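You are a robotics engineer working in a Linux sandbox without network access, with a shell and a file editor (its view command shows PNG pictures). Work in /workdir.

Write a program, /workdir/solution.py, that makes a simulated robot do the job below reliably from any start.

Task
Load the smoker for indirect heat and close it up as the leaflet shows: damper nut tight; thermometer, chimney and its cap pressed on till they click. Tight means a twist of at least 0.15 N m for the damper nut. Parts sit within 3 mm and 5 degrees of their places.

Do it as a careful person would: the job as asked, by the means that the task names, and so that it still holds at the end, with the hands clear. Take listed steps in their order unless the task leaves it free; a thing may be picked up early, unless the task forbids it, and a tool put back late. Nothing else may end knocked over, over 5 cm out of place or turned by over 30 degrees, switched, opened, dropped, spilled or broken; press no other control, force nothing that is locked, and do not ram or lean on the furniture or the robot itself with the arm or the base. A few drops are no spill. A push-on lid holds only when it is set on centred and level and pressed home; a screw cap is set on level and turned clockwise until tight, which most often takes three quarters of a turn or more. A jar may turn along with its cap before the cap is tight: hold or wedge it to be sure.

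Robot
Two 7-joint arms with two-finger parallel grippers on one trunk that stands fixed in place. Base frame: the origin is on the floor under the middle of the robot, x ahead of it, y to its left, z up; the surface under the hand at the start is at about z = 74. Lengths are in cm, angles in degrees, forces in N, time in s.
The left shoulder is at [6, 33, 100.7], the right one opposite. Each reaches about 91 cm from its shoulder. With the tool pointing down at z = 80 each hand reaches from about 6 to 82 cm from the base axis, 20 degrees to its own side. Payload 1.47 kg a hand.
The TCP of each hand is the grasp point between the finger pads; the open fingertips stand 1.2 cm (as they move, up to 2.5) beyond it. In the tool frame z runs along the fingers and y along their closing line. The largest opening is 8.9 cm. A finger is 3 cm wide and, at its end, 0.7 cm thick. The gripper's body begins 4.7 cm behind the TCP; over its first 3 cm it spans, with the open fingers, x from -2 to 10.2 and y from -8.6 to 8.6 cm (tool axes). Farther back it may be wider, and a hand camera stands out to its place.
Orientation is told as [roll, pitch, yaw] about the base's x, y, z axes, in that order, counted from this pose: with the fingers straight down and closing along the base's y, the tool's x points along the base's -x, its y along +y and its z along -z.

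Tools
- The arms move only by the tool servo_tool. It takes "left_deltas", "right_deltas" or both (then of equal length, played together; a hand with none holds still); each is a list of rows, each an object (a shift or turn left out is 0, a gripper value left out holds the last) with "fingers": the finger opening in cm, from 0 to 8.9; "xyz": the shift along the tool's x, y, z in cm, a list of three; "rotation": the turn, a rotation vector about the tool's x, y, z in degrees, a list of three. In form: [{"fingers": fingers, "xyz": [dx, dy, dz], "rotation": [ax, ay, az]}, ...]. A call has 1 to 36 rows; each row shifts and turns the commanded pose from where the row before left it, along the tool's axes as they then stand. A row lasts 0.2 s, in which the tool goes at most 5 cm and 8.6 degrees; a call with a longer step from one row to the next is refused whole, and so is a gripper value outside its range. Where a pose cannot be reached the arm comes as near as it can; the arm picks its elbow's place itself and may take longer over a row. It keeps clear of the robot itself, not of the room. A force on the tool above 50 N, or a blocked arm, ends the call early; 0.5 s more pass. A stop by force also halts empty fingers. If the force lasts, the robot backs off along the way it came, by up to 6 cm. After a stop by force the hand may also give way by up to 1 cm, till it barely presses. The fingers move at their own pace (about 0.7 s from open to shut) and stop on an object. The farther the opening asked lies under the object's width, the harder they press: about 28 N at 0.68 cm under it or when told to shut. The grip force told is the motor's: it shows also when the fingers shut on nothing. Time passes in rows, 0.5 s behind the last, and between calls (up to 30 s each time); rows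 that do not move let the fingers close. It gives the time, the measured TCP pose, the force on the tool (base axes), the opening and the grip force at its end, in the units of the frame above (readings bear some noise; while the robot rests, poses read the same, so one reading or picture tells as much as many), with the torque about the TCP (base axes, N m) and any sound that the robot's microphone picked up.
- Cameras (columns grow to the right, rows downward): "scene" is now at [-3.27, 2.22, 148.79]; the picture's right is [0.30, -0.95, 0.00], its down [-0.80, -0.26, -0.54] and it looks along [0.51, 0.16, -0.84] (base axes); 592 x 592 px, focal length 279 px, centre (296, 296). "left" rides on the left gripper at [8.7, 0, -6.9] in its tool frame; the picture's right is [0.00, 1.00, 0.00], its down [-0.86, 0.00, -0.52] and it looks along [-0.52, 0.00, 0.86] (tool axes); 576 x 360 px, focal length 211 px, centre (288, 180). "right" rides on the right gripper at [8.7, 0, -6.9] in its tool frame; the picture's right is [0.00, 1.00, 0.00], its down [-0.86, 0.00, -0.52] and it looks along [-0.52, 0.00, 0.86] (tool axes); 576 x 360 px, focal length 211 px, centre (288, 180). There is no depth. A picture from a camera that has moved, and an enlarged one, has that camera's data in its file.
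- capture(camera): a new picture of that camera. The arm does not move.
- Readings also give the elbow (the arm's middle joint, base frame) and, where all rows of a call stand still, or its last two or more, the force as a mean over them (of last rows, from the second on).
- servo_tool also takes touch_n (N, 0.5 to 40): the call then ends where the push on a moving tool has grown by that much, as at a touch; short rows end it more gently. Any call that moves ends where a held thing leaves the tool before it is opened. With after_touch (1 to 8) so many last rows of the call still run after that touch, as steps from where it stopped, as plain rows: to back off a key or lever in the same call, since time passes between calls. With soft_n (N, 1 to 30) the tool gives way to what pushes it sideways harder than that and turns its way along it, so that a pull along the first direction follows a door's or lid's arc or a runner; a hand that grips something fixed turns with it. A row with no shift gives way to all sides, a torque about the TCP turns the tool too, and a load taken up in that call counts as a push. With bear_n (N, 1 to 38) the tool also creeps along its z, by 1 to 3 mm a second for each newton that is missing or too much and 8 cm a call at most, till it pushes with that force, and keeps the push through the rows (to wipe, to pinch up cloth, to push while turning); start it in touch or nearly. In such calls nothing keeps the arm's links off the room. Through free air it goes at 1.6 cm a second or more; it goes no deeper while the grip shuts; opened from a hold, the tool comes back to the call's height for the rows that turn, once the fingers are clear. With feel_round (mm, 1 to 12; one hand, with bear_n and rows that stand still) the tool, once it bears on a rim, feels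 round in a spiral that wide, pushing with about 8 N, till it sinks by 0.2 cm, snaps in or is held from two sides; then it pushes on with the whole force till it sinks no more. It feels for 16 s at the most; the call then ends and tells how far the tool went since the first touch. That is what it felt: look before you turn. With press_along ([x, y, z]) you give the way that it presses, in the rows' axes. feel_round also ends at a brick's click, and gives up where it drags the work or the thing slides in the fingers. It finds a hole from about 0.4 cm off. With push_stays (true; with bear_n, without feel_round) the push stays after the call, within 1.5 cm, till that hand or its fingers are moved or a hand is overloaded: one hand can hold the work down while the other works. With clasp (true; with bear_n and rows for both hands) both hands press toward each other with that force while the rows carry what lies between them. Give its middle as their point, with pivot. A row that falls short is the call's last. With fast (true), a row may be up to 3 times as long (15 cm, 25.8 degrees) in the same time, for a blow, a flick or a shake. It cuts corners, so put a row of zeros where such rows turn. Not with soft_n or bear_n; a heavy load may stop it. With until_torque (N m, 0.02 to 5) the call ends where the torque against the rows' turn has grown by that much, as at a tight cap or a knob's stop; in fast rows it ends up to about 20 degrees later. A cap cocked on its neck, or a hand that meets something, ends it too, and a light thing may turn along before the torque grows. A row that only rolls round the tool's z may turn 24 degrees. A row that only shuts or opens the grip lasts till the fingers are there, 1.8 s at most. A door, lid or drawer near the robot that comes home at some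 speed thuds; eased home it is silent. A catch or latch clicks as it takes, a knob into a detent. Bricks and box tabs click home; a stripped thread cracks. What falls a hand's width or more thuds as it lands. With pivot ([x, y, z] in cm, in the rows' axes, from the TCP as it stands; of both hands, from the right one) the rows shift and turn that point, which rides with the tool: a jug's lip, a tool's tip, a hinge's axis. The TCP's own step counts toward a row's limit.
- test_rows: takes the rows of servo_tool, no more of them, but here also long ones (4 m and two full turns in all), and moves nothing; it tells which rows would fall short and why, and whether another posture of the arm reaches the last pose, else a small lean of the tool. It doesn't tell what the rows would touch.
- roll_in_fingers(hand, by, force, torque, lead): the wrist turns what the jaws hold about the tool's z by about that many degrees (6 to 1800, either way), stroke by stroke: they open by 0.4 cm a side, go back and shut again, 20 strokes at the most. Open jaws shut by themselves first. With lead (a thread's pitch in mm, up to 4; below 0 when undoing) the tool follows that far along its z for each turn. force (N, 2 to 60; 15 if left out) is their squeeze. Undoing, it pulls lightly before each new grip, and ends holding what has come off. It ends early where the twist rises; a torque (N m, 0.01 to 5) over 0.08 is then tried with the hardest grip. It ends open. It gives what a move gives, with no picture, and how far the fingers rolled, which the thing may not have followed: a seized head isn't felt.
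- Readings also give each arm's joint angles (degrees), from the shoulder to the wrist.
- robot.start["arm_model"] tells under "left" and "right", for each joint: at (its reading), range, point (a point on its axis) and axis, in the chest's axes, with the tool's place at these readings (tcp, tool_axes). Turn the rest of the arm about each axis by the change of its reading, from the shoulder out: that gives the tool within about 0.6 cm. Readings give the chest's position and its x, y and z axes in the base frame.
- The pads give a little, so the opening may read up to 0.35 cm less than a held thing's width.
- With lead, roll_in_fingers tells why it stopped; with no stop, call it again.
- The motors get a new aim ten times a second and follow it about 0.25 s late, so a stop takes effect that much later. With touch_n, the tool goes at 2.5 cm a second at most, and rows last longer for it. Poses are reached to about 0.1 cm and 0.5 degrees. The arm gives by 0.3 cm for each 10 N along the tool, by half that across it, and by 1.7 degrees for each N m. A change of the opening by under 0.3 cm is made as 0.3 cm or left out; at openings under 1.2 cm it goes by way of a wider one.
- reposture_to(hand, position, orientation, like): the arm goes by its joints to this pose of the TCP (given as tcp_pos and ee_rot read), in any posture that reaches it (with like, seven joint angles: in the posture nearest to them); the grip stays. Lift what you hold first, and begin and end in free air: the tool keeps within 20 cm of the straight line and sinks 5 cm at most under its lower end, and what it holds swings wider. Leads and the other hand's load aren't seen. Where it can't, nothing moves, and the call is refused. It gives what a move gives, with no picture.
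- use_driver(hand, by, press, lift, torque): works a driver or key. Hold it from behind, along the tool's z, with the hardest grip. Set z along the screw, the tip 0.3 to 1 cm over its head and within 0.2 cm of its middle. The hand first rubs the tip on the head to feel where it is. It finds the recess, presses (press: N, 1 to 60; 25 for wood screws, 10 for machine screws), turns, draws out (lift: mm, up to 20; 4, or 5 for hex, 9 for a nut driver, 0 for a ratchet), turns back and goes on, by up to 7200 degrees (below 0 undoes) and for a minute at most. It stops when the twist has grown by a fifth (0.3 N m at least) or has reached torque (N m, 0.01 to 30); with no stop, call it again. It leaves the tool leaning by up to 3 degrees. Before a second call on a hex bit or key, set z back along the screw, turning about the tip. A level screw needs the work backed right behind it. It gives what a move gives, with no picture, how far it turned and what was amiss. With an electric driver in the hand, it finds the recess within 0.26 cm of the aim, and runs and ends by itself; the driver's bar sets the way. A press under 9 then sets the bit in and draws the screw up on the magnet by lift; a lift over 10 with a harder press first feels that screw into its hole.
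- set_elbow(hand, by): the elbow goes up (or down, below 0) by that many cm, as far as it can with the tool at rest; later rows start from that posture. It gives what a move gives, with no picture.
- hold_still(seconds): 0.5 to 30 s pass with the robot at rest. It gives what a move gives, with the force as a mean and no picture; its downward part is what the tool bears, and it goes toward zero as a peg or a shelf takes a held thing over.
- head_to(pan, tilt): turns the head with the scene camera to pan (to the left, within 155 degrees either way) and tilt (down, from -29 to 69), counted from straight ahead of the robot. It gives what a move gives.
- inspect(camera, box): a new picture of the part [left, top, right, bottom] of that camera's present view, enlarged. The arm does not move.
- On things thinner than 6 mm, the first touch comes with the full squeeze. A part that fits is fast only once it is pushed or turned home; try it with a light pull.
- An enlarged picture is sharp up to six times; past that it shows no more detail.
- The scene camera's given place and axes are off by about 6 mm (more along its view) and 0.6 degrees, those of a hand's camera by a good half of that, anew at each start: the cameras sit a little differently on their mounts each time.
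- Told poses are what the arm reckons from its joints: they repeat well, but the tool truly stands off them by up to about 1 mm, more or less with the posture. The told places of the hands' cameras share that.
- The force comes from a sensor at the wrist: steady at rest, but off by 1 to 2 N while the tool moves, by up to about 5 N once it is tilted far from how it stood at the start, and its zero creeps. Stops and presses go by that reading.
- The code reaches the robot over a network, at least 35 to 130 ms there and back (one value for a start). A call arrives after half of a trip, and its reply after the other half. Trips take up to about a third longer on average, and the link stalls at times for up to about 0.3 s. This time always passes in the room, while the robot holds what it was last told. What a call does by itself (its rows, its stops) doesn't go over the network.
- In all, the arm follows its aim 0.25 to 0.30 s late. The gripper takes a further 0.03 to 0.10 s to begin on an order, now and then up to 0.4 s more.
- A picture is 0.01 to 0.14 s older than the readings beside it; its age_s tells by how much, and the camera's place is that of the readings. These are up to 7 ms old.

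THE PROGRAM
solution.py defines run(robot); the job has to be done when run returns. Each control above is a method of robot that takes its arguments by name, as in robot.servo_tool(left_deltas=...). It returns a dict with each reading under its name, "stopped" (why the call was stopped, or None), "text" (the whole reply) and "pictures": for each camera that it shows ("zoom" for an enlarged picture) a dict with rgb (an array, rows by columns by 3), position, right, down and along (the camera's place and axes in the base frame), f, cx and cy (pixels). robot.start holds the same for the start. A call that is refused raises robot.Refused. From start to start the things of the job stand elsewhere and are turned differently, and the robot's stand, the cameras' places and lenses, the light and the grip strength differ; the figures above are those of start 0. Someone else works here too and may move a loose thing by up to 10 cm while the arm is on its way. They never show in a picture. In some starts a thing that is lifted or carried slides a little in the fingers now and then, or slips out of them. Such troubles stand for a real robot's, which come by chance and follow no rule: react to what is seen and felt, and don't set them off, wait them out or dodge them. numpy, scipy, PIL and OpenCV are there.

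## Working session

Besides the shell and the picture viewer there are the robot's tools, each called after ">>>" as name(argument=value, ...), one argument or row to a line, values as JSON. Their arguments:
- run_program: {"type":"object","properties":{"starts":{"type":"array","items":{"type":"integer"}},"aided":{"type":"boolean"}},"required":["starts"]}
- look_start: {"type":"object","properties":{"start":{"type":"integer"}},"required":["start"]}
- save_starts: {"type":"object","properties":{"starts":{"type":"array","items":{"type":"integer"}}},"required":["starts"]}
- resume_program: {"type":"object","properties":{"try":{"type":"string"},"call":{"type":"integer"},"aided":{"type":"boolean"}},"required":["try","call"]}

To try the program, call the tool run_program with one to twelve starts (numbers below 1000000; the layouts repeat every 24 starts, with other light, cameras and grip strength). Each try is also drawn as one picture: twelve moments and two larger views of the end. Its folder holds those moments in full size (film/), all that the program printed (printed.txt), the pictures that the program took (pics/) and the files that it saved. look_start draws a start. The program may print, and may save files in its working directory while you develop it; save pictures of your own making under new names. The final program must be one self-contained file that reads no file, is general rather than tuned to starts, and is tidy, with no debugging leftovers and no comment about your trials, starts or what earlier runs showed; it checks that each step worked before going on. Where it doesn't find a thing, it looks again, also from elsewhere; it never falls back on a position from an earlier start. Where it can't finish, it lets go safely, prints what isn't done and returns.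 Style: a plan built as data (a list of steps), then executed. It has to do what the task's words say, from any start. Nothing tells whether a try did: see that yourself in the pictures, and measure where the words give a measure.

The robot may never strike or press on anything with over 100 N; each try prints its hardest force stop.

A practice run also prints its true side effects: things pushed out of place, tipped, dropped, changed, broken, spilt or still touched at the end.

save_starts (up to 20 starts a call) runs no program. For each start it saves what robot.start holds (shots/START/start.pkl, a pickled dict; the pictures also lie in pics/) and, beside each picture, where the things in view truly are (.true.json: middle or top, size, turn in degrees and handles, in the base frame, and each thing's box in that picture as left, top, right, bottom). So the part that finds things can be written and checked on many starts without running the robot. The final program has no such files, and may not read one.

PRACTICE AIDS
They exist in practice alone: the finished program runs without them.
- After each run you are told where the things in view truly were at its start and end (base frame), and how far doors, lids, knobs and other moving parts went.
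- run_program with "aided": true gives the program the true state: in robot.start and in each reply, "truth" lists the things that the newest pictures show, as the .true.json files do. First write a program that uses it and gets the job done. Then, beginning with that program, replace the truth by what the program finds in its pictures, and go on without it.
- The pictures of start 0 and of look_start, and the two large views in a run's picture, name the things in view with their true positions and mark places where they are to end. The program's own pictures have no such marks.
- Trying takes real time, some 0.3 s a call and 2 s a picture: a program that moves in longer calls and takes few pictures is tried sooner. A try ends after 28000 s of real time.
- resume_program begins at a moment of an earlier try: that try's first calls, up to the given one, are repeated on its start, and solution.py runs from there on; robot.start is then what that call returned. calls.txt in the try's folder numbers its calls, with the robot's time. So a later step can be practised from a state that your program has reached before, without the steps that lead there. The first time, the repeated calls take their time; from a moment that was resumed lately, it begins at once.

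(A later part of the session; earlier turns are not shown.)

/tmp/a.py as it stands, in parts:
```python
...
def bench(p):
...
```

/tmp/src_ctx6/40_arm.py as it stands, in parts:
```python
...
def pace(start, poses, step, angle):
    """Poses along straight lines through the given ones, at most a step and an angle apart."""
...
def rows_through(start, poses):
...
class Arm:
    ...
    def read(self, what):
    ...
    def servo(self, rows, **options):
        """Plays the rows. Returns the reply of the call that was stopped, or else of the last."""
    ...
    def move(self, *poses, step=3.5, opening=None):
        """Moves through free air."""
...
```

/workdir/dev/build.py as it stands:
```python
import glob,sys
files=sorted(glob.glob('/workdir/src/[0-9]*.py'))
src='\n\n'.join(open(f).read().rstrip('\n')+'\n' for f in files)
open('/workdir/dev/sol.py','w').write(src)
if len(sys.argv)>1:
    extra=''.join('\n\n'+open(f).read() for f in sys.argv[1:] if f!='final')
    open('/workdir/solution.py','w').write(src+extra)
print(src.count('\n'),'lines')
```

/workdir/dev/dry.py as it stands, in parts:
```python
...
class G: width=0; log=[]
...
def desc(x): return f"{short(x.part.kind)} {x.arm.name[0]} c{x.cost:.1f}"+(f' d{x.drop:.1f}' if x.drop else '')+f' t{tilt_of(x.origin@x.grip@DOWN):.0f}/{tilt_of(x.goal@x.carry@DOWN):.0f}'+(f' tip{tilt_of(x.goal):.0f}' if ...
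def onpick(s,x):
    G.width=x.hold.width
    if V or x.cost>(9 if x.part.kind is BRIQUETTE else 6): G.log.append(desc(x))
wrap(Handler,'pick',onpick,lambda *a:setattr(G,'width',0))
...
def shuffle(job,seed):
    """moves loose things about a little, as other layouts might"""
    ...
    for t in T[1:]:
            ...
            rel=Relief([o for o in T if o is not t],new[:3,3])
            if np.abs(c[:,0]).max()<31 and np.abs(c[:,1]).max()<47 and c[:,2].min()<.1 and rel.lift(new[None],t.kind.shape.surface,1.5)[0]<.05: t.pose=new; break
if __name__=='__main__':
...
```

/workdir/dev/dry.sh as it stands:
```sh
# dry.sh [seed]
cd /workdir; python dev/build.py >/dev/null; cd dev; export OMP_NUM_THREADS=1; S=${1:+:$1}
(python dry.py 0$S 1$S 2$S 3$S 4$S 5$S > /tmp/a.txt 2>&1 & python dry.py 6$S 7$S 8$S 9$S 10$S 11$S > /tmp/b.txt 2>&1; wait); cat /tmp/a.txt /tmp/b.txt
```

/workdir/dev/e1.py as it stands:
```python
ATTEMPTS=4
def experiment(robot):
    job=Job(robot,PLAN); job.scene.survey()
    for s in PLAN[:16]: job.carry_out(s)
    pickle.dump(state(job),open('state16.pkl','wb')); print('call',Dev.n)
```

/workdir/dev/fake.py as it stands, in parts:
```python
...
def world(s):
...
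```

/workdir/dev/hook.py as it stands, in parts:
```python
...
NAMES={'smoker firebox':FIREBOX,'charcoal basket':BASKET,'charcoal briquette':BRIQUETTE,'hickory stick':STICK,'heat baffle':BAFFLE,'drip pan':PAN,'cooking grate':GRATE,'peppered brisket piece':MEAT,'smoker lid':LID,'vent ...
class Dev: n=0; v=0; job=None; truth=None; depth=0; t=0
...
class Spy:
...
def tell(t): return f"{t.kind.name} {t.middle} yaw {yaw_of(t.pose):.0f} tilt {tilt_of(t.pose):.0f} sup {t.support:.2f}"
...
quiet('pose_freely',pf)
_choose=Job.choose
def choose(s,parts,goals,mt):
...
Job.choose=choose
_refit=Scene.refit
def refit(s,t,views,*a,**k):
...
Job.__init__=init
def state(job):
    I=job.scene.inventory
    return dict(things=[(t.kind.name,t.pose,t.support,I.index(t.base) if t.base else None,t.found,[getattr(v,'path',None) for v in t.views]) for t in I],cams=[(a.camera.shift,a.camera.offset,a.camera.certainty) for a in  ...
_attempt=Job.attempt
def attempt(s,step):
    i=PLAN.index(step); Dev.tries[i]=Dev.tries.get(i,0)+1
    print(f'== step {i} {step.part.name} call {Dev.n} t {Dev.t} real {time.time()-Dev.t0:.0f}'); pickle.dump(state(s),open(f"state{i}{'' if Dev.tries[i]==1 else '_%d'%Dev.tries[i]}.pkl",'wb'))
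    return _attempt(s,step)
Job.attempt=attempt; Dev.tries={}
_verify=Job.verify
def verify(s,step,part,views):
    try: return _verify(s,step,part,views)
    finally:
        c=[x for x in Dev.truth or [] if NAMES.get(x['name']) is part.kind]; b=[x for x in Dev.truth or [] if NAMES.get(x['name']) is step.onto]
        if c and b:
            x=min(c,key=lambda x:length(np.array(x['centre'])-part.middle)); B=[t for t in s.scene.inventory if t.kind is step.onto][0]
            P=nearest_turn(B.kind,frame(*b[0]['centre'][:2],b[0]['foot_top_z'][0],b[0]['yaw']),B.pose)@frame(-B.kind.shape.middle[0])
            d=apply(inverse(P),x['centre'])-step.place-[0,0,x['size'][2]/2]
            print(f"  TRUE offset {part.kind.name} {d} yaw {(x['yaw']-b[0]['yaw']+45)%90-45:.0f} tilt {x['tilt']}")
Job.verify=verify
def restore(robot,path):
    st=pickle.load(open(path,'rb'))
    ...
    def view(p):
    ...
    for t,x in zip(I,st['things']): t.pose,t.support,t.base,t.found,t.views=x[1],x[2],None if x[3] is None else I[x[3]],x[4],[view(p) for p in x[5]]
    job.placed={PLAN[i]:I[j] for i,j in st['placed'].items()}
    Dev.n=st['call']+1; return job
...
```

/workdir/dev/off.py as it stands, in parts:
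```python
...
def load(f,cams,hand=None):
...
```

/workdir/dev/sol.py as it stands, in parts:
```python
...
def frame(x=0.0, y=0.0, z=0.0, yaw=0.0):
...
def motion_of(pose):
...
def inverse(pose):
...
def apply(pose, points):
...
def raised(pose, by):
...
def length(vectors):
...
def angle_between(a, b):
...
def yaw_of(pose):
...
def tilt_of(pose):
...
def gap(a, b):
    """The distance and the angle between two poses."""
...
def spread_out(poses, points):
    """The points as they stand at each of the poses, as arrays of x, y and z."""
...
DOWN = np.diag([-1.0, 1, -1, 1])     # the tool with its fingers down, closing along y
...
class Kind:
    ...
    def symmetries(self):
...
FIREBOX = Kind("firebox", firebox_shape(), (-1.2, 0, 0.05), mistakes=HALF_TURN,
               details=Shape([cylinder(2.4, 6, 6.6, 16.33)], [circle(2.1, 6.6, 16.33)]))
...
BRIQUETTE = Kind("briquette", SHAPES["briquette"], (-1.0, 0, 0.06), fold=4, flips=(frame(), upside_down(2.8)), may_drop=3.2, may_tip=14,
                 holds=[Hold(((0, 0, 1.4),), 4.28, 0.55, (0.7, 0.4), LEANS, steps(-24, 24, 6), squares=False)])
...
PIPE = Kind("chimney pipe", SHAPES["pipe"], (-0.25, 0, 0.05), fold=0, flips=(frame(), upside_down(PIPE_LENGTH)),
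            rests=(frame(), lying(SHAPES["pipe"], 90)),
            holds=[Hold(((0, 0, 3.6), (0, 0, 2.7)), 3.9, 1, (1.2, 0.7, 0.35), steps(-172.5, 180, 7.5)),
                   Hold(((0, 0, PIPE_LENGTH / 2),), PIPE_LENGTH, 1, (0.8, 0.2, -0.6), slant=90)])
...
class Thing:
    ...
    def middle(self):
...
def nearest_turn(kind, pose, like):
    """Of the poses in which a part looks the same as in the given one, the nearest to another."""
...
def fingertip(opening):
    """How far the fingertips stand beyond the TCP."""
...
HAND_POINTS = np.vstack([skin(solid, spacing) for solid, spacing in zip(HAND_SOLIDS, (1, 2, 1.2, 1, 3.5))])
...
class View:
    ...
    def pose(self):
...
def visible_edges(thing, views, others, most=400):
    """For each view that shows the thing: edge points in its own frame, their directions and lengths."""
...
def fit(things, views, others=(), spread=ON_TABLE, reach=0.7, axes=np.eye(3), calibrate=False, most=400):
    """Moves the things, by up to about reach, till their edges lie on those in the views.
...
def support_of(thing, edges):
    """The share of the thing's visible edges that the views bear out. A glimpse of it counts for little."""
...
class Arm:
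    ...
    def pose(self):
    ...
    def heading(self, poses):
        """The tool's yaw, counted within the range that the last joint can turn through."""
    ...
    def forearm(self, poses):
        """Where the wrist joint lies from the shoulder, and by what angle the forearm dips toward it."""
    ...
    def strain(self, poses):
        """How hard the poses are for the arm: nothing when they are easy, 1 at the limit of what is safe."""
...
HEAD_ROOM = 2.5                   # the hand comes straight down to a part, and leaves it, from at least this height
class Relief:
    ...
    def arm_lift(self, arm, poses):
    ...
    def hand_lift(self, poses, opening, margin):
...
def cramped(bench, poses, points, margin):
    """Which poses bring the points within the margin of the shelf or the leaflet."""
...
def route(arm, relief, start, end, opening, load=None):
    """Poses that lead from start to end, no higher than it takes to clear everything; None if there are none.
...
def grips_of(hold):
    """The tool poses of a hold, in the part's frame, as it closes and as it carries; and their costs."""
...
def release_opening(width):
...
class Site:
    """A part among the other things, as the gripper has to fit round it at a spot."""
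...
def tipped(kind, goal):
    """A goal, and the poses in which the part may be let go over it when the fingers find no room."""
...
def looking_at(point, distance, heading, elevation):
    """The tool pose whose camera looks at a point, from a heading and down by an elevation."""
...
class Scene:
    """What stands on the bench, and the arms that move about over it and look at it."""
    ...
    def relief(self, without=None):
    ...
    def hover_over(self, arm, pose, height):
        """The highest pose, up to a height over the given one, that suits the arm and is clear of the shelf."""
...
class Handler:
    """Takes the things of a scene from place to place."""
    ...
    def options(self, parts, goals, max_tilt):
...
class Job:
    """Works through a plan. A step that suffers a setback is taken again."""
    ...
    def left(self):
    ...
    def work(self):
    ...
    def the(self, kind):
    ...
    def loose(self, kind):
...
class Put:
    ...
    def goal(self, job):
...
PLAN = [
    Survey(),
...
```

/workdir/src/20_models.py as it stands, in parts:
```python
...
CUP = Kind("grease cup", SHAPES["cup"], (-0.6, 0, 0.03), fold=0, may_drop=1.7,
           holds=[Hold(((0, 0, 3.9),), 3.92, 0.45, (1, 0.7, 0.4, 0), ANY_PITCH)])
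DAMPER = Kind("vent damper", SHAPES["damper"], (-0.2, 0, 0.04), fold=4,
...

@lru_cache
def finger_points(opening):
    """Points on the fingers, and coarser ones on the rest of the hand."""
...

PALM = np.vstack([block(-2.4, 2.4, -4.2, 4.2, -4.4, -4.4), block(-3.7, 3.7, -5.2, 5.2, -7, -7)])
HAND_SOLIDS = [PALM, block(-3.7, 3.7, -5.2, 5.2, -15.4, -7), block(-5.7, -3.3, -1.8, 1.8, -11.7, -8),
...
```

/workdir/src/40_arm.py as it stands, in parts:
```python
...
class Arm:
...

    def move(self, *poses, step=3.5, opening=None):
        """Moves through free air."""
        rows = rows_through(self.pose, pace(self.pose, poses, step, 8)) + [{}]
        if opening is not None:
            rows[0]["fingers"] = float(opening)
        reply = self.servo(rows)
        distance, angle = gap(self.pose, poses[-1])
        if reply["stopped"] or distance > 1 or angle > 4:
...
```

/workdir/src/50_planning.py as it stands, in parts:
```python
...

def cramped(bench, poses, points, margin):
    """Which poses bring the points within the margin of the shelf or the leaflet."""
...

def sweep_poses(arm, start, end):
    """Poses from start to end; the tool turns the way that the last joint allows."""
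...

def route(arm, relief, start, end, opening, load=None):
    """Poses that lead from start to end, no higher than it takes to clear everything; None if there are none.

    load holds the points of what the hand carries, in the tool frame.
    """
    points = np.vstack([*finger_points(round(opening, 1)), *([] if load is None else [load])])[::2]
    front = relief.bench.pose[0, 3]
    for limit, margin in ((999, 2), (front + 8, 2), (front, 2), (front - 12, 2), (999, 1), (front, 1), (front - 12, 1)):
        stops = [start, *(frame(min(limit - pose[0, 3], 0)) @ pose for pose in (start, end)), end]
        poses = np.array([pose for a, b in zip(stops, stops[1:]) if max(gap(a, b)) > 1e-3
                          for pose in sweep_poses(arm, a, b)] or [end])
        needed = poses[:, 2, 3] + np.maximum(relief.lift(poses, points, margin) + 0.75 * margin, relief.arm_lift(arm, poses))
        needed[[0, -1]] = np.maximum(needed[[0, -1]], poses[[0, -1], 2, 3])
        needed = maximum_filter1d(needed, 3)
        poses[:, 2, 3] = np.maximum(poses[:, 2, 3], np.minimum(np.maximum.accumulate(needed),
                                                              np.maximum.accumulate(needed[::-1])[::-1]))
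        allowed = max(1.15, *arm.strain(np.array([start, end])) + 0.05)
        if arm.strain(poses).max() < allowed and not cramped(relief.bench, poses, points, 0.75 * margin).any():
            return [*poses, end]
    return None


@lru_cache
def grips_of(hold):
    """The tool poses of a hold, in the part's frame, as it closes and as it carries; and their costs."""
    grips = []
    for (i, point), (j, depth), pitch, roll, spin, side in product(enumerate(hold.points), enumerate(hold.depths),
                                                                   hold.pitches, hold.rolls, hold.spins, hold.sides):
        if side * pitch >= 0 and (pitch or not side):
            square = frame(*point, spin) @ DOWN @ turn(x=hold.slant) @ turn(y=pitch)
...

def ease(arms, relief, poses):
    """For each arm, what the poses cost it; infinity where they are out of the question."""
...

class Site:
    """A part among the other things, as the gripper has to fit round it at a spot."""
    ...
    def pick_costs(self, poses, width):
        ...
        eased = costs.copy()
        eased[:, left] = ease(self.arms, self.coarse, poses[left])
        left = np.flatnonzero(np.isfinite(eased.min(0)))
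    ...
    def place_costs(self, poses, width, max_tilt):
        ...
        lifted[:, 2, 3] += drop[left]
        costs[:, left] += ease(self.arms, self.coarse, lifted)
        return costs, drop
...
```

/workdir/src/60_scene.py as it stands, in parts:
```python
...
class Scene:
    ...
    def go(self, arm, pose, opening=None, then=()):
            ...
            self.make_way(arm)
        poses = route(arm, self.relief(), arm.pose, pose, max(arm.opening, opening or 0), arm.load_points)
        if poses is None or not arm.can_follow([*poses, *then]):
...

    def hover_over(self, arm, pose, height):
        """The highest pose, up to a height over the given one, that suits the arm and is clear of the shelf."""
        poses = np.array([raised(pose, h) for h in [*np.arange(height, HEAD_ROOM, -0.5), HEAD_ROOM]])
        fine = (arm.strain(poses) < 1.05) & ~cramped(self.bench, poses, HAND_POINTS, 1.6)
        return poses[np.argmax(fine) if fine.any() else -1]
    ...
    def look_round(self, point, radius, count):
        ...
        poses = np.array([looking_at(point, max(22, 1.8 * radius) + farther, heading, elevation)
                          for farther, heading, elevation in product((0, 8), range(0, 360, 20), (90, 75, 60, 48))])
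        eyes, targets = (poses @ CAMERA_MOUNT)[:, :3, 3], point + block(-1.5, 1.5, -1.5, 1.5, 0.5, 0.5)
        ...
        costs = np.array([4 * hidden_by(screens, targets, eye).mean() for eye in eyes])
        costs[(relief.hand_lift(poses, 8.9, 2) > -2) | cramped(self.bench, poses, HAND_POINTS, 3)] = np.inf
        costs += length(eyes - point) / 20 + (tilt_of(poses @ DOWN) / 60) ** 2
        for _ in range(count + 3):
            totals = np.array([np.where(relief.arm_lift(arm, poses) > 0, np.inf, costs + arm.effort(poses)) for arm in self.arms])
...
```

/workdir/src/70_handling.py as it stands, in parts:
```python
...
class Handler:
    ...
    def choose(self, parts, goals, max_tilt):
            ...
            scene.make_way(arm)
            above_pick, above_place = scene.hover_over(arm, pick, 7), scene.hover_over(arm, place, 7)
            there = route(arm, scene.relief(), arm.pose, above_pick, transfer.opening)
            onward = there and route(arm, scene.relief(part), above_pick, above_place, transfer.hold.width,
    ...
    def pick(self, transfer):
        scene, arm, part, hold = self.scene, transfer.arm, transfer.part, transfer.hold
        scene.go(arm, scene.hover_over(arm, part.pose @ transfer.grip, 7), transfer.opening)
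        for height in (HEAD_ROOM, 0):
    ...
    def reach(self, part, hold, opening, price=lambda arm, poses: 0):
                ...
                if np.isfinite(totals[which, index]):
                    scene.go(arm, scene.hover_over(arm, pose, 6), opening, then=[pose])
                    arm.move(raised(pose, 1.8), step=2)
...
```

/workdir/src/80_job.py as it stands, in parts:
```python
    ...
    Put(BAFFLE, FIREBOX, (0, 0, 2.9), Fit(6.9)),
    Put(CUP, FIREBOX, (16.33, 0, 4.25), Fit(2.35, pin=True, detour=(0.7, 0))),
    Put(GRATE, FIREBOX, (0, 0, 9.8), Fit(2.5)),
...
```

```bash
cd /workdir/dev; cat > p6.py <<'EOF'
"""explain the first failure of a dry run"""
from dry import *
def explain(job,part,goal,mt):
    sc=job.scene; T=sc.things; kind=part.kind; box=job.the(FIREBOX)
    O=job.handler.options([part],tipped(kind,goal),mt)
    print(kind.name,part.middle,'axis',part.pose[:3,2],'box',box.pose[:2,3],round(yaw_of(box.pose)),'shelf x',round(sc.bench.pose[0,3]+21.9,1),'y',sc.bench.pose[1,3].round(),'goal',goal[:3,3],'options',len(O))
    print('   near',[(t.kind.name[:8],(t.middle-part.middle)[:2].round().tolist()) for t in T[1:] if t is not part and not t.base and length(t.middle-part.middle)<t.kind.shape.radius+8])
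    here,there=Site(sc.arms,T,part,part.middle),Site(sc.arms,T,part,goal[:3,3])
    for hold in kind.holds:
        cl,ca,_=grips_of(hold)
        for nm,P,rel,w,m in(('pick',part.pose@(kind.symmetries[None]@cl[:,None]).reshape(-1,4,4),here.with_part,hold.width+.7,70),('place',goal@(kind.symmetries[None]@ca[:,None]).reshape(-1,4,4),there.fine,release_opening(hold.width),mt)):
            P=P[tilt_of(P@DOWN)<=m]
            if not len(P): continue
            lift=np.min([rel.hand_lift(P,x,.1) for x in((w,w+1.1) if nm=='pick' else (w,))],axis=0)
            if nm=='place': P[:,2,3]+=np.clip(lift,0,kind.may_drop); lift=lift-np.clip(lift,0,kind.may_drop)
            cr=cramped(sc.bench,P,HAND_POINTS,.6)|cramped(sc.bench,raised(P,HEAD_ROOM),HAND_POINTS,.6)
            st=np.array([a.strain(P) for a in sc.arms]); al=np.array([here.coarse.arm_lift(a,P) for a in sc.arms]); ok=(lift<=0)
            f=lambda m,v=st:v[:,m].min(1).round(2) if m.any() else None
            print('  ',nm,len(P),'clear',ok.sum(),f(ok),'+shelf',(ok&~cr).sum(),f(ok&~cr),'armlift',f(ok&~cr,np.where(st<1,al,99)),'best lift reachable',lift[(st.min(0)<1)&~cr].min(initial=99).round(2))
    for t in O[:3]:
        arm=t.arm; pick, place = t.origin @ t.grip, raised(t.goal @ t.carry, t.drop); scene=sc
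        a,b=scene.hover_over(arm, pick, 7), scene.hover_over(arm, place, 7)
        there = route(arm, scene.relief(), arm.pose, a, t.opening)
        on=route(arm, scene.relief(part), a,b, t.hold.width, apply(inverse(t.carry), part.kind.shape.surface))
        print('  ',desc(t),bool(there),bool(on),arm.strain(np.array([a,b])),arm.heading(np.array([a,b]))[1],(a-pick)[2,3],(b-place)[2,3])
_go=Scene.go
def go(s,arm,pose,opening=None,then=()):
    try: return _go(s,arm,pose,opening,then)
    except Setback:
        print('  go failed',arm.name,arm.pose[:3,3],'tilt %.0f'%tilt_of(arm.pose@DOWN),'->',pose[:3,3],'tilt %.0f'%tilt_of(pose@DOWN),arm.load and arm.load.kind.name,'strain',arm.strain(np.array([arm.pose,pose])),'head',arm.heading(np.array([arm.pose,pose]))[1],'shelf',round(s.bench.pose[0,3]+21.9,1)); raise
Scene.go=go
_prep=Put.prepare
def prep(s,job):
    try: return _prep(s,job)
    except Setback as e:
        if 'grip' in str(e): explain(job,job.loose(s.part)[0],s.goal(job),s.fit.max_tilt)
        raise
Put.prepare=prep
_mr=Job.make_room
def mr(job):
    s=job.left[0]
    if isinstance(s,Put) and job.leeway: print('before room:'); explain(job,job.loose(s.part)[0],s.goal(job),s.fit.max_tilt)
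    return _mr(job)
if '-r' in sys.argv: Job.make_room=mr
sol.ATTEMPTS=1; sol.print=lambda *a:None if 'degrees' in a[0] else print(*a)
for arg in [a for a in sys.argv[1:] if a[0]!='-']:
    s,*seed=map(int,arg.split(':')); job=world(s); G.width=0; print('#',arg)
    if seed: shuffle(job,seed[0])
    job.work()
EOF
python p6.py 4 7 2 11; python p6.py -r 8
```

```text
# 4
grease cup [70.58 47.95 76.25] axis [-0.  0.  1.] box [51.54 12.39] -1 shelf x 73.2 y 7.0 goal [67.86 12.   78.25] options 0
   near []
   pick 864 clear 526 [0.   3.14] +shelf 494 [0.   3.14] armlift [-19.51  99.  ] best lift reachable -4.06
   place 480 clear 16 [0.32 1.9 ] +shelf 0 None armlift None best lift reachable 0.37
put the grease cup in its place: there is no way to grip the grease cup
# 7
grease cup [67.58 30.46 76.25] axis [-0.  0.  1.] box [56.68 11.17] 14 shelf x 78.4 y 12.0 goal [72.5  15.25 78.25] options 0
   near [('lid', [-15.0, 12.0]), ('firebox', [-9.0, -19.0]), ('chimney ', [8.0, 7.0])]
   pick 864 clear 239 [0.   2.72] +shelf 195 [0.   2.72] armlift [-19.46  99.  ] best lift reachable -4.06
   place 480 clear 16 [0.81 2.71] +shelf 0 None armlift None best lift reachable 0.37
put the grease cup in its place: there is no way to grip the grease cup
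# 2
  go failed left [76.12 20.78 94.74] tilt 16 -> [75.09 19.92 83.97] tilt 0 None strain [0.81 1.03] head [234.38  97.67] shelf 83.2
put the damper nut in its place: there is no way for the left arm
# 11
  go failed left [69.19 25.52 93.4 ] tilt 11 -> [73.45 15.79 86.12] tilt 45 None strain [0.05 0.  ] head [303.24  72.74] shelf 78.2
put the grease cup in its place: there is no way for the left arm
# 8
before room:
briquette [64.08 24.96 75.4 ] axis [ 0. -0.  1.] box [50.48 18.  ] -90 shelf x 78.1 y 17.0 goal [45.45 22.58 77.3 ] options 17
   near [('firebox', [-14.0, -9.0])]
   pick 504 clear 14 [0.62 3.26] +shelf 6 [0.62 3.26] armlift [-11.79  99.  ] best lift reachable -0.7
   place 472 clear 119 [0. 0.] +shelf 119 [0. 0.] armlift [-24.13 -15.74] best lift reachable 0.0
   briqu l c9.1 d1.3 t21/8 tip14 False False [0.72 0.  ] [184.58 197.02] 3.0 7.0
   briqu l c9.2 d1.4 t20/6 tip14 False False [0.69 0.  ] [183.28 193.82] 3.0 7.0
   briqu l c9.6 d1.7 t20/6 tip14 False False [0.68 0.  ] [183.29 193.83] 3.5 7.0
```

```bash
cd /workdir; cat > dev/ed.py <<'EOF'
def sub(p,a,b,n=1):
    p='/workdir/src/'+p if '/' not in p else p
    s=open(p).read(); assert a in s,(p,a); open(p,'w').write(s.replace(a,b) if n==0 else s.replace(a,b,n))
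def between(p,a,b,new):
    p='/workdir/src/'+p if '/' not in p else p
    s=open(p).read(); i=s.index(a); j=s.index(b,i) if b else len(s); open(p,'w').write(s[:i]+new+s[j:])
EOF
cd dev; python - <<'EOF'
from ed import *
between('50_planning.py','def route(','@lru_cache\ndef grips_of','''def route(arm, relief, start, end, opening, load=None):
    """Poses that lead from start to end, no higher than it takes to clear everything; None if there are none.

    load holds the points of what the hand carries, in the tool frame. Where the shelf is in the way the hand
    first draws back to a line, and the less room there is, the closer together the poses lie.
    """
    points = np.vstack([*finger_points(round(opening, 1)), *([] if load is None else [load])])[::2]
    allowed = max(1.15, *arm.strain(np.array([start, end])) + 0.05)
    lines = [(99, 0), *product((14, 8, 4, 0, -6, -12), (0, 12, -12))]
    for margin, (line, aside) in product((2, 1, 0.5), lines):
        backs = [min(relief.bench.pose[0, 3] + line - pose[0, 3], 0) for pose in (start, end)]
        if line < 99 and not any(backs):
            continue
        stops = [start, *(frame(back, aside * (back < 0)) @ pose for back, pose in zip(backs, (start, end))), end]
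        poses = np.array([pose for a, b in zip(stops, stops[1:]) if max(gap(a, b)) > 1e-3
                          for pose in sweep_poses(arm, a, b)] or [end])
        needed = poses[:, 2, 3] + np.maximum(relief.lift(poses, points, margin) + 0.75 * margin, relief.arm_lift(arm, poses))
        needed[[0, -1]] = np.maximum(needed[[0, -1]], poses[[0, -1], 2, 3])
        needed = maximum_filter1d(needed, 3)
        poses[:, 2, 3] = np.maximum(poses[:, 2, 3], np.minimum(np.maximum.accumulate(needed),
                                                              np.maximum.accumulate(needed[::-1])[::-1]))
        if arm.strain(poses).max() < allowed and not cramped(relief.bench, poses, points, 0.8 * margin).any():
            poses = pace(start, [*poses, end], 1.4 * margin, 4 * margin)
            if not cramped(relief.bench, np.array(poses), points, 0.8 * margin).any():
                return poses
    return None


''')
between('40_arm.py','    def move(','        reply = self.servo(rows)\n        distance','''    def move(self, *poses, step=3.5, opening=None):
        """Moves through free air. Fingers that are to open do so at the end, and those that are to close do so first."""
        rows = rows_through(self.pose, pace(self.pose, poses, step, 8.2)) + [{}]
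        if opening is not None and abs(opening - self.opening) > 0.15:
            fingers = [{"fingers": float(opening)}, {}, {}]
            rows = fingers + rows if opening < self.opening else rows[:-1] + fingers
''')
sub('60_scene.py',"max(arm.opening, opening or 0)","min(arm.opening, 9 if opening is None else opening)")
sub('70_handling.py',"above_pick, transfer.opening)","above_pick, min(arm.opening, transfer.opening))")
sub('20_models.py',"(1, 0.7, 0.4, 0), ANY_PITCH)])","(1, 0.7, 0.4, 0), steps(-172.5, 180, 7.5), sides=ANY_SIDE)])")
sub('80_job.py',"detour=(0.7, 0)","detour=(0.5, 0)")
EOF
sed -i 's/if V or x.cost>(9 if x.part.kind is BRIQUETTE else 6)/if V or x.cost>(12 if x.part.kind is BRIQUETTE else 7)/' dry.py; time sh dry.sh; sh dry.sh 1
```

```text
0 12s rows 3847 stick r c8.8 t22/10; STAGE dampe r c6.1 t30/30; STAGE nut l c4.4 t30/30 
1 12s rows 3429 DRAW True [51.5 17.2]; STAGE nut l c0.1 t0/0 
2 11s rows 3348 stick l c10.2 t30/0; dampe r c8.6 t40/40; STAGE dampe r c8.6 t40/40; press cap t10 
3 15s rows 3780 STAGE therm r c4.9 t22/45; STAGE pipe l c5.2 t21/21 tip90 
4 17s rows 3578 DRAW True [51.5 12.4]; STAGE pipe l c4.9 t23/67 tip180 
5 14s rows 3572 STAGE pipe l c1.9 t15/0 tip90 
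6 9s rows 2340 stick r c9.9 t30/0; put the damper nut in its place: there is no way for the left arm; put the damper nut in its place: there is nowhere to look from LEFT 8 [array([72., -9., 75.])]
7 18s rows 4017 DRAW True [56.7 11.2]; STAGE nut r c5.1 t5/45; press therm t10; pipe l c8.6 t27/67 tip180; STAGE pipe l c8.6 t27/67 tip180; press cap t10 
8 11s rows 3688 briqu l c12.3 d2.4 t12/26 tip14; STAGE dampe l c6.0 t30/30; nut r c9.1 t30/30 
9 10s rows 3465 stick l c8.8 t22/10; cup l c9.3 t23/23; dampe r c8.0 t30/30; STAGE therm r c3.2 t12/45; press pipe t10; press cap t10 
10 14s rows 3758 pipe l c9.3 t33/30 tip90; STAGE pipe l c9.3 t33/30 tip90 
11 15s rows 3988 cup l c8.6 t15/15; nut r c11.6 t60/60; STAGE nut r c11.6 t60/60; STAGE pipe l c6.3 t30/0 tip90 
0:1 13s rows 2438 DRAW True [46.2 13. ]; put the vent damper in its place: there is no way to grip the vent damper; put the vent damper in its place: there is no way to grip the vent damper LEFT 9 [array([80., -4., 74.])]
1:1 14s rows 3455 STAGE pipe l c6.1 t30/60 tip180 
2:1 12s rows 3323 stick l c9.8 d1.1 t20/0; dampe l c7.7 t30/30; STAGE dampe l c7.7 t30/30; nut l c7.9 t30/30; press cap t10 
3:1 14s rows 3619 pipe r c7.6 t27/67; STAGE pipe r c7.6 t27/67 
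4:1 16s rows 3421 DRAW True [51.5 12.4] 
5:1 16s rows 4084 STAGE dampe l c5.9 t30/30; STAGE pipe l c3.7 t15/15 tip90 
6:1 15s rows 3676 briqu l c14.2 d1.7 t30/16 tip14; stick l c10.2 d0.2 t31/30; pipe l c8.1 t27/68 tip180; STAGE pipe l c8.1 t27/68 tip180 
7:1 19s rows 3881 DRAW True [56.7 11.2]; cap r c11.1 t60/60; STAGE cap r c11.1 t60/60; STAGE nut r c5.1 t5/45; press therm t10; press cap t10 
8:1 12s rows 3248  
9:1 15s rows 3873 cup l c13.9 t30/30; DRAW True [51.2 13. ]; STAGE nut l c0.6 t0/0; dampe r c7.1 t30/30; STAGE dampe r c7.1 t30/30 
10:1 12s rows 3551 dampe l c7.2 t10/10 
11:1 17s rows 4090 stick l c11.1 t22/10; STAGE cup l c4.3 t38/37; STAGE pipe l c1.8 t45/0 tip90; STAGE cap r c4.8 t6/60 
real	1m20.086s
user	2m37.168s
sys	0m0.715s
```

```bash
cd /workdir/dev; python p6.py 6; python - <<'EOF'
from fake import *
from collections import defaultdict
D=defaultdict(list)
for s in range(12):
    T=world(s).scene.inventory; B=T[0].pose; D['bench'].append(tuple(B[:2,3].round().astype(int)))
    for t in T[1:]:
        if t.kind is not BRIQUETTE: D[t.kind.name].append(tuple(apply(inverse(B),t.middle)[:2].round().astype(int)))
for k,v in D.items(): print(k,' '.join(f'{a},{b}' for a,b in v))
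EOF
```

```text
# 6
  go failed left [68.88 -7.01 94.41] tilt 31 -> [ 26.  52. 110.] tilt 0 None strain [0.06 0.  ] head [170.9   56.44] shelf 73.3
  go failed right [ 26. -52. 110.] tilt 0 -> [62.21 -5.99 91.95] tilt 11 None strain [0.   0.05] head [56.5  48.89] shelf 73.3
  go failed left [68.88 -7.01 94.41] tilt 31 -> [ 26.  52. 110.] tilt 0 None strain [0.06 0.  ] head [170.9   56.44] shelf 73.3
  go failed right [ 26. -52. 110.] tilt 0 -> [ 69.39 -13.73  86.01] tilt 11 None strain [0.   0.31] head [ 56.5  314.04] shelf 73.3
  go failed left [68.88 -7.01 94.41] tilt 31 -> [68.88 -7.01 94.41] tilt 31 None strain [0.06 0.06] head [170.9 170.9] shelf 73.3
  go failed left [68.88 -7.01 94.41] tilt 31 -> [61.59 -9.49 91.95] tilt 11 None strain [0.06 0.65] head [170.9   39.81] shelf 73.3
  go failed left [68.88 -7.01 94.41] tilt 31 -> [ 26.  52. 110.] tilt 0 None strain [0.06 0.  ] head [170.9   56.44] shelf 73.3
  go failed right [ 26. -52. 110.] tilt 0 -> [ 70.99 -14.32  86.01] tilt 11 None strain [0.   0.41] head [ 56.5  292.43] shelf 73.3
  go failed left [68.88 -7.01 94.41] tilt 31 -> [ 26.  52. 110.] tilt 0 None strain [0.06 0.  ] head [170.9   56.44] shelf 73.3
put the damper nut in its place: there is no way for the left arm
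bench 56,12 62,17 61,17 56,2 51,7 57,12 51,17 56,12 56,17 61,12 56,12 56,2
lid -4,33 -2,45 -3,33 -6,31 -5,32 -5,34 -5,33 -4,31 -5,32 -5,32 -2,31 -4,33
firebox -6,-1 -6,-3 -4,-1 -6,-2 7,5 -6,-2 -6,-1 7,0 -6,-1 -6,-1 -6,-1 -6,-2
drip pan -23,-37 -25,-39 -24,-37 -24,-36 -23,-39 -25,-38 -24,-39 -25,-36 -24,-39 -24,-39 -24,-39 -24,-37
brisket -28,-20 -26,-18 -25,-13 -27,-20 -26,-21 -27,-21 -27,-18 -28,-18 -27,-19 -31,-16 -27,-19 -27,-20
cooking grate -7,-34 -6,-34 -5,-33 -6,-34 -6,-34 -7,-34 -6,-34 -6,-34 -5,-34 -7,-33 -6,-34 -6,-34
hickory stick -27,-4 -20,-3 -20,-1 -27,-3 -29,-1 -18,-8 -21,-1 -28,-2 -27,-4 -14,2 -27,-1 -21,5 -19,8 -28,1 -27,0 -16,0 -22,1 -29,-4 -26,-1 -20,-1 -22,-1 -28,-2 10,4 -23,-2
charcoal basket -26,48 -25,41 -28,44 -25,38 -23,38 -26,38 -24,39 -23,37 -25,39 -25,34 -21,38 -23,39
fittings board 7,-34 8,-34 8,-34 8,-34 8,-34 7,-33 9,-34 8,-34 10,-35 9,-35 9,-34 9,-35
heat baffle -20,-19 -19,-17 -24,-24 -20,-18 -20,-18 -19,-17 -19,-17 -21,-18 -20,-16 -22,-15 -19,-17 -19,-17
chimney cap 9,-23 19,-43 20,-44 23,-29 27,-27 17,-32 23,-39 18,-19 23,-40 18,-42 17,-24 14,-42
damper nut 19,-4 8,2 14,3 15,-31 6,-47 14,-46 21,-27 4,-37 24,-24 11,-2 13,-14 19,0
vent damper 19,-20 9,-14 15,-9 8,-25 0,-14 17,3 17,-4 27,-30 18,-6 18,-17 12,-5 12,-9
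grease cup 8,2 19,-3 11,22 21,37 19,41 12,26 11,12 11,18 10,22 23,26 23,26 18,15
thermometer 11,-35 14,-32 12,-31 12,-24 15,-45 10,-18 7,-26 10,-22 10,-33 11,-21 18,-44 19,-35
chimney pipe 19,32 -14,19 27,31 10,0 9,33 8,8 8,-8 19,25 13,38 12,39 16,15 29,30
```

```bash
cd /workdir/dev; python - <<'EOF'
from ed import *
between('50_planning.py','def cramped(','def sweep_poses','''def shelf_room(bench, poses, points):
    """How far the points keep from the shelf and the leaflet at each of the poses."""
    x, y, z = spread_out(inverse(bench.pose) @ poses, points)
    return np.max([21.9 + 0.31 * np.maximum(z - 19, 0) - x, np.abs(y) - 22.4, 15.5 - z], axis=0).min(1)


''')
sub('50_planning.py',"""    points = np.vstack([*finger_points(round(opening, 1)), *([] if load is None else [load])])[::2]
""","""    points = np.vstack([hand_points(opening), *([] if load is None else [load[::2]])])
    ends = np.array([start, end])
""")
sub('50_planning.py',"""    allowed = max(1.15, *arm.strain(np.array([start, end])) + 0.05)
""","""    allowed, room = max(1.15, *arm.strain(ends) + 0.05), shelf_room(relief.bench, ends, points).min() - 0.1
""")
between('50_planning.py',"        if arm.strain(poses).max() < allowed and not cramped","    return None","""        least = 0.8 * margin if margin > 0.5 else min(0.4, room)
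        if arm.strain(poses).max() < allowed and shelf_room(relief.bench, poses, points).min() > least:
            poses = pace(start, [*poses, end], 1.4 * margin, 4 * margin)
            if shelf_room(relief.bench, np.array(poses), points).min() > least:
                return poses
""")
between('50_planning.py',"def ease(","class Site",'''def ease(arms, relief, poses, opening):
    """For each arm, what the poses cost it; infinity where they are out of the question."""
    above = raised(poses, HEAD_ROOM)
    strain = np.array([np.where(relief.arm_lift(arm, poses) > 0, 9, np.maximum(arm.strain(poses), arm.strain(above) - 0.1))
                       for arm in arms])
    room, fine = np.zeros(len(poses)), strain.min(0) < 1
    room[fine] = np.minimum(*(shelf_room(relief.bench, tried[fine], hand_points(opening)) for tried in (poses, above)))
    cost = np.interp(room, (0.6, 1.2, 3), (4.5, 2, 0)) + (tilt_of(poses @ DOWN) / 40) ** 2 + 2 * strain ** 2
    return np.where((strain < 1) & (room > 0.6), cost, np.inf)


''')
sub('50_planning.py',"ease(self.arms, self.coarse, poses[left])","ease(self.arms, self.coarse, poses[left], min(width + 1.8, 8.8))")
sub('50_planning.py',"ease(self.arms, self.coarse, lifted)","ease(self.arms, self.coarse, lifted, release_opening(width))")
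sub('20_models.py','''PALM = np''','''def hand_points(opening):
    """Coarse points all over the hand."""
    fingers, rest = finger_points(round(opening, 1))
    return np.vstack([fingers[::8], rest])


PALM = np''')
sub('60_scene.py',"""    def hover_over(self, arm, pose, height):""","""    def hover_over(self, arm, pose, height, opening=None):""")
sub('60_scene.py',"""~cramped(self.bench, poses, HAND_POINTS, 1.6)""","""(shelf_room(self.bench, poses, hand_points(opening or arm.opening)) > 1.6)""")
sub('60_scene.py',"""cramped(self.bench, poses, HAND_POINTS, 3)""","""(shelf_room(self.bench, poses, hand_points(8.9)) < 3)""")
sub('70_handling.py',"""above_pick, above_place = scene.hover_over(arm, pick, 7), scene.hover_over(arm, place, 7)""","""above_pick, above_place = (scene.hover_over(arm, pose, 7, transfer.opening) for pose in (pick, place))""")
sub('70_handling.py',"""part.pose @ transfer.grip, 7), transfer.opening)""","""part.pose @ transfer.grip, 7, transfer.opening), transfer.opening)""")
sub('70_handling.py',"""scene.hover_over(arm, pose, 6), opening, then""","""scene.hover_over(arm, pose, 6, opening + 0.1), opening, then""")
sub('/workdir/dev/dry.py',"and c[:,2].min()<.1","and not ((c[:,0]>21.9)&(np.abs(c[:,1])<22.4)).any() and c[:,2].min()<.1")
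sub('/workdir/dev/p6.py',"cramped(sc.bench,P,HAND_POINTS,.6)|cramped(sc.bench,raised(P,HEAD_ROOM),HAND_POINTS,.6)","np.minimum(shelf_room(sc.bench,P,hand_points(w)),shelf_room(sc.bench,raised(P,HEAD_ROOM),hand_points(w)))<.6")
EOF
grep -n "cramped" ../src/*; time sh dry.sh; for k in 2 3 4; do sh dry.sh $k | grep -E "LEFT|Error|way|where"; done
```

```text
0 10s rows 3495 stick r c8.8 t22/10; STAGE nut l c4.8 t30/30; dampe r c10.7 t30/30 
1 11s rows 3372 DRAW True [51.5 17.2]; STAGE nut l c0.1 t0/0 
2 9s rows 2861 stick l c10.2 t30/0; dampe r c8.6 t40/40; STAGE dampe r c8.6 t40/40; put the chimney pipe in its place: there is nowhere to look from; put the chimney pipe in its place: there is nowhere to look from LEFT 4 [array([88., 48., 76.])]
3 13s rows 3772 STAGE therm r c4.9 t22/45; STAGE pipe l c5.4 t21/21 tip90 
4 16s rows 3564 DRAW True [51.5 12.4]; STAGE pipe l c4.9 t23/67 tip180 
5 14s rows 3686 STAGE pipe l c1.5 t15/0 tip90 
6 14s rows 3759 stick r c9.9 t30/0; STAGE pipe l c2.0 t15/0 tip90 
7 17s rows 4200 DRAW True [56.7 11.2]; STAGE nut r c5.1 t5/45; press therm t10; pipe l c9.0 t27/67 tip180; STAGE pipe l c9.0 t27/67 tip180; press cap t10 
8 11s rows 3609 briqu l c12.3 d2.4 t12/26 tip14; STAGE dampe l c5.4 t30/30; nut r c7.3 t30/30 
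9 10s rows 3491 stick l c8.8 t22/10; cup l c8.6 t23/23; dampe r c8.4 t30/30; STAGE therm r c3.2 t12/45; press pipe t10; press cap t10 
10 13s rows 3704 pipe l c9.4 t33/30 tip90; STAGE pipe l c9.4 t33/30 tip90 
11 14s rows 4032 cup l c8.1 t15/15; nut r c10.1 t60/60; STAGE nut r c10.1 t60/60; STAGE pipe l c2.0 t45/0 tip90 
5:3 8s rows 1089 DRAW True [46.9 13. ]; put the hickory stick in its place: there is no way to grip the hickory stick; put the hickory stick in its place: there is no way to grip the hickory stick LEFT 21 [array([47., 23., 81.])]
real	1m20.557s
user	2m29.402s
sys	0m3.513s
```

```bash
cd /workdir/dev; python p6.py 2 5:3
```

```text
# 2
put the chimney pipe in its place: there is nowhere to look from
# 5:3
hickory stick [36.93 19.15 75.18] axis [-0.  0.  1.] box [46.89 12.98] -90 shelf x 78.6 y 12.0 goal [46.88 17.56 80.1 ] options 0
   near [('firebox', [10.0, -9.0])]
   pick 2940 clear 0 None +shelf 0 None armlift None best lift reachable 0.3
   place 1890 clear 1278 [0. 0.] +shelf 1278 [0. 0.] armlift [-25.03 -22.54] best lift reachable -1.8
put the hickory stick in its place: there is no way to grip the hickory stick
```

```bash
cd /workdir/dev; python - <<'EOF'
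from ed import *
sub('60_scene.py',"product((0, 8), range(0, 360, 20)","product((0, 8, 18), range(0, 360, 20)")
sub('60_scene.py',"hand_points(8.9)) < 3)","hand_points(8.9)) < 2.5)")
EOF
python build.py; python p6.py 2; cat ../dev/lg.sh; cd ..; ls runs | tail -12; du -sh runs; df -h . | tail -1
```

```text
2151 lines
# 2
put the chimney pipe in its place: there is nowhere to look from
# usage: lg.sh RUN FROM TO [width]  (steps by index), hides tiny align moves
d=$(ls -d /workdir/runs/$1* | tail -1)
awk -v a="$2" -v b="$3" 'BEGIN{on=(a<0)} /^== step/{on=($3>=a && $3<=b)} on' $d/log.txt | sed 's/\["[a-z]* joints allow[^"]*"\]*//; s/ J\[.*\] e[0-9]*//; s/row \([0-9]*\) ([a-z]* hand): /row\1 /' | grep -v '^   c[0-9]* [0-9]*s [lr] 2  p.*g[0-9.]* *$' | sed "s/ T\[[^]]*\]//; s/{'touch_n': \([0-9.]*\)}/t\1/; s/^   c\([0-9]*\) [0-9]*s/c\1/; s/  */ /g; s/\[ /[/g; s/ \]/]/g; s/-0\.0\([],]\)/0\1/g" | cut -c1-${4:-170}
015_start8
015_start9
016_start24
017_start24
017_start26
017_start29
017_start33
018_start24
018_start26
018_start29
018_start33
019_start33
2.3G	runs
/dev/vda        252G  3.7G   78G   5% /
```

```bash
cd /workdir/dev; python - <<'EOF'
from fake import *
job=world(2); sc=job.scene; p=job.the(PIPE); point=p.middle; print(point, sc.bench.pose[:2,3])
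C=list(product((0, 8,18), range(0, 360, 20), (90, 75, 60, 48,35)))
poses = np.array([looking_at(point, 22 + f, h, e) for f,h,e in C]); relief=sc.relief()
a=sc.arms[0]; hl=relief.hand_lift(poses,8.9,2); rm=shelf_room(sc.bench,poses,hand_points(8.9)); st=a.strain(poses); al=relief.arm_lift(a,poses)
for i in np.argsort(st)[:22]: print(C[i],poses[i,:3,3],'hl %.1f room %.1f strain %.2f al %.1f'%(hl[i],rm[i],st[i],al[i]),'reach %.0f'%length(a.forearm(poses[i:i+1])[0])[0],round(a.heading(poses[i])[1]))
EOF
```

```text
[88.   48.2  75.95] [61.31 17.14]
(18, 40, 35) [71.12 34.04 96.1 ] hl -12.4 room 8.3 strain 0.14 al -25.2 reach 53 45
(8, 40, 35) [77.39 39.3  90.36] hl -5.4 room 1.0 strain 0.26 al -17.8 reach 57 40
(18, 340, 35) [67.3  55.74 96.1 ] hl -10.0 room 16.6 strain 0.29 al -27.2 reach 53 313
(8, 340, 35) [74.99 52.94 90.36] hl -11.6 room 8.1 strain 0.42 al -21.3 reach 58 319
(0, 200, 90) [84.38 46.88 87.56] hl -9.2 room -1.6 strain 0.66 al -12.9 reach 61 192
(0, 180, 90) [84.14 48.2  87.56] hl -9.4 room 1.0 strain 0.67 al -14.8 reach 61 167
(8, 200, 90) [84.37 46.88 95.56] hl -17.2 room -0.2 strain 0.81 al -20.9 reach 62 192
(8, 180, 90) [84.14 48.2  95.56] hl -17.4 room 1.9 strain 0.82 al -22.8 reach 62 167
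(0, 40, 35) [82.41 43.51 85.77] hl -8.6 room -3.0 strain 0.85 al -13.3 reach 62 37
(18, 20, 35) [67.3  40.66 96.1 ] hl -9.1 room 13.2 strain 0.85 al -23.8 reach 48 15
(18, 60, 35) [76.98 29.12 96.1 ] hl -11.7 room 1.6 strain 0.86 al -24.2 reach 62 71
(0, 340, 35) [81.15 50.69 85.77] hl -8.2 room 4.7 strain 0.87 al -15.3 reach 62 322
(8, 20, 35) [74.99 43.46 90.36] hl -10.1 room 4.7 strain 0.90 al -18.1 reach 54 13
(18, 40, 48) [ 75.03  37.32 100.54] hl -18.2 room 5.7 strain 0.91 al -31.8 reach 62 39
(18, 20, 48) [ 72.09  42.41 100.54] hl -20.5 room 9.9 strain 0.91 al -31.9 reach 59 13
(0, 20, 35) [81.15 45.71 85.77] hl -8.2 room -0.0 strain 0.93 al -13.6 reach 60 12
(18, 320, 35) [71.12 62.36 96.1 ] hl -14.1 room 17.4 strain 0.93 al -30.1 reach 63 288
(18, 340, 48) [ 72.09  53.99 100.54] hl -23.0 room 12.8 strain 0.94 al -34.4 reach 63 320
(0, 220, 90) [85.05 45.72 87.56] hl -9.4 room -3.2 strain 0.96 al -12.5 reach 63 216
(0, 160, 90) [84.38 49.52 87.56] hl -10.3 room 3.2 strain 0.98 al -14.5 reach 63 143
(18, 0, 35) [65.97 48.2  96.1 ] hl -13.2 room 16.1 strain 1.00 al -25.7 reach 48 343
(8, 20, 48) [78.37 44.69 93.1 ] hl -16.9 room 1.5 strain 1.03 al -24.5 reach 63 12
```

```bash
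cd /workdir/dev; python - <<'EOF'
from ed import *
sub('60_scene.py',"(90, 75, 60, 48))])","(90, 75, 60, 48, 35))])")
between('60_scene.py',"        costs[(relief.hand_lift(poses, 8.9, 2)","        for _ in range(count + 3)","""        room = shelf_room(self.bench, poses, hand_points(8.9))
        costs += length(eyes - point) / 20 + (tilt_of(poses @ DOWN) / 60) ** 2 + np.interp(room, (1.4, 3), (2, 0))
        costs += angle_between(eyes - point, np.array([0, 0, 1])) > 50
        costs[(relief.hand_lift(poses, 8.9, 2) > -2) | (room < 1.4)] = np.inf
""")
p='/workdir/dev/hook.py'
between(p,"_choose=Job.choose","_refit=Scene.refit",'''_choose=Handler.choose
def choose(s,parts,goals,mt):
    t0=time.process_time(); r=_choose(s,parts,goals,mt); part=r.part if r else parts[0]
    print(f'  choose {time.process_time()-t0:.1f}s',tell(part),r and f"{r.arm.name} cost {r.cost:.2f} open {r.opening:.1f} drop {r.drop:.2f} tilts {tilt_of(part.pose@r.grip@DOWN):.0f}/{tilt_of(r.goal@r.carry@DOWN):.0f}/{tilt_of(r.goal):.0f} tip{apply(r.grip,[0,0,fingertip(r.hold.width)])} to {r.goal[:3,3]}"); return r
_check=Handler.check_load
def check(s,arm,view):
    t=arm.load; m=t.kind.shape.middle; p0=arm.load_pose; Dev.depth+=1; b=support_of(t,visible_edges(t,[view],s.scene.things))
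    try: _check(s,arm,view)
    finally: Dev.depth-=1
    c=[x for x in Dev.truth or [] if NAMES.get(x['name']) is t.kind]; tr=''
    if c:
        x=min(c,key=lambda x:length(np.array(x['centre'])-t.middle)); tr=f" | true{apply(inverse(view.tool),x['centre'])} tilt {x['tilt']} (est {tilt_of(t.pose):.0f})"
    print(f"  load v{view.id} {t.kind.name} at{apply(arm.load_pose,m)} s{b:.2f} {f'SLID d{apply(arm.load_pose,m)-apply(p0,m)} r{motion_of(arm.load_pose@inverse(p0))[3:].round(1)}' if p0 is not arm.load_pose else ''}{tr}")
Handler.check_load=check
Handler.choose=choose
''')
between(p,"def state(job):","def restore(",'''def state(job):
    I=job.scene.inventory
    return dict(things=[(t.kind.name,t.pose,t.support,I.index(t.base) if t.base else None,t.found,[getattr(v,'path',None) for v in t.views]) for t in I],cams=[(a.camera.shift,a.camera.offset,a.camera.certainty) for a in job.scene.arms],done={PLAN.index(s):I.index(t) if t else None for s,t in job.done.items()},home=[I.index(t) for t in job.home],leeway=job.leeway,call=Dev.n,v=Dev.v)
_attempt=Job.attempt
def attempt(s,step):
    i=PLAN.index(step); n=s.tries[step]+1
    print(f'== step {i} {step} call {Dev.n} t {Dev.t} real {time.time()-Dev.t0:.0f}'); pickle.dump(state(s),open(f"state{i}{'' if n==1 else '_%d'%n}.pkl",'wb'))
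    return _attempt(s,step)
Job.attempt=attempt
_verify=Put.verify
def verify(step,s,part,*a,**k):
    try: return _verify(step,s,part,*a,**k)
    finally:
        c=[x for x in Dev.truth or [] if NAMES.get(x['name']) is part.kind]; b=[x for x in Dev.truth or [] if NAMES.get(x['name']) is step.onto]
        if c and b:
            x=min(c,key=lambda x:length(np.array(x['centre'])-part.middle)); B=[t for t in s.scene.inventory if t.kind is step.onto][0]
            P=nearest_turn(B.kind,frame(*b[0]['centre'][:2],b[0]['foot_top_z'][0],b[0]['yaw']),B.pose)@frame(-B.kind.shape.middle[0])
            d=apply(inverse(P),x['centre'])-step.place-[0,0,x['size'][2]/2]
            print(f"  TRUE offset {part.kind.name} {d} yaw {(x['yaw']-b[0]['yaw']+45)%90-45:.0f} tilt {x['tilt']}")
Put.verify=verify
''')
sub(p,"job.placed={PLAN[i]:I[j] for i,j in st['placed'].items()}","job.done={PLAN[i]:None if j is None else I[j] for i,j in st['done'].items()}; job.home={I[j] for j in st['home']}; job.leeway=st['leeway']")
open('/workdir/dev/e1.py','w').write("ATTEMPTS=4\n")
EOF
python build.py; python p6.py 2; python build.py hook.py e1.py; python -c "
import sys; sys.path.insert(0,'/workdir'); import solution"
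```

```text
2153 lines
# 2
2153 lines
```

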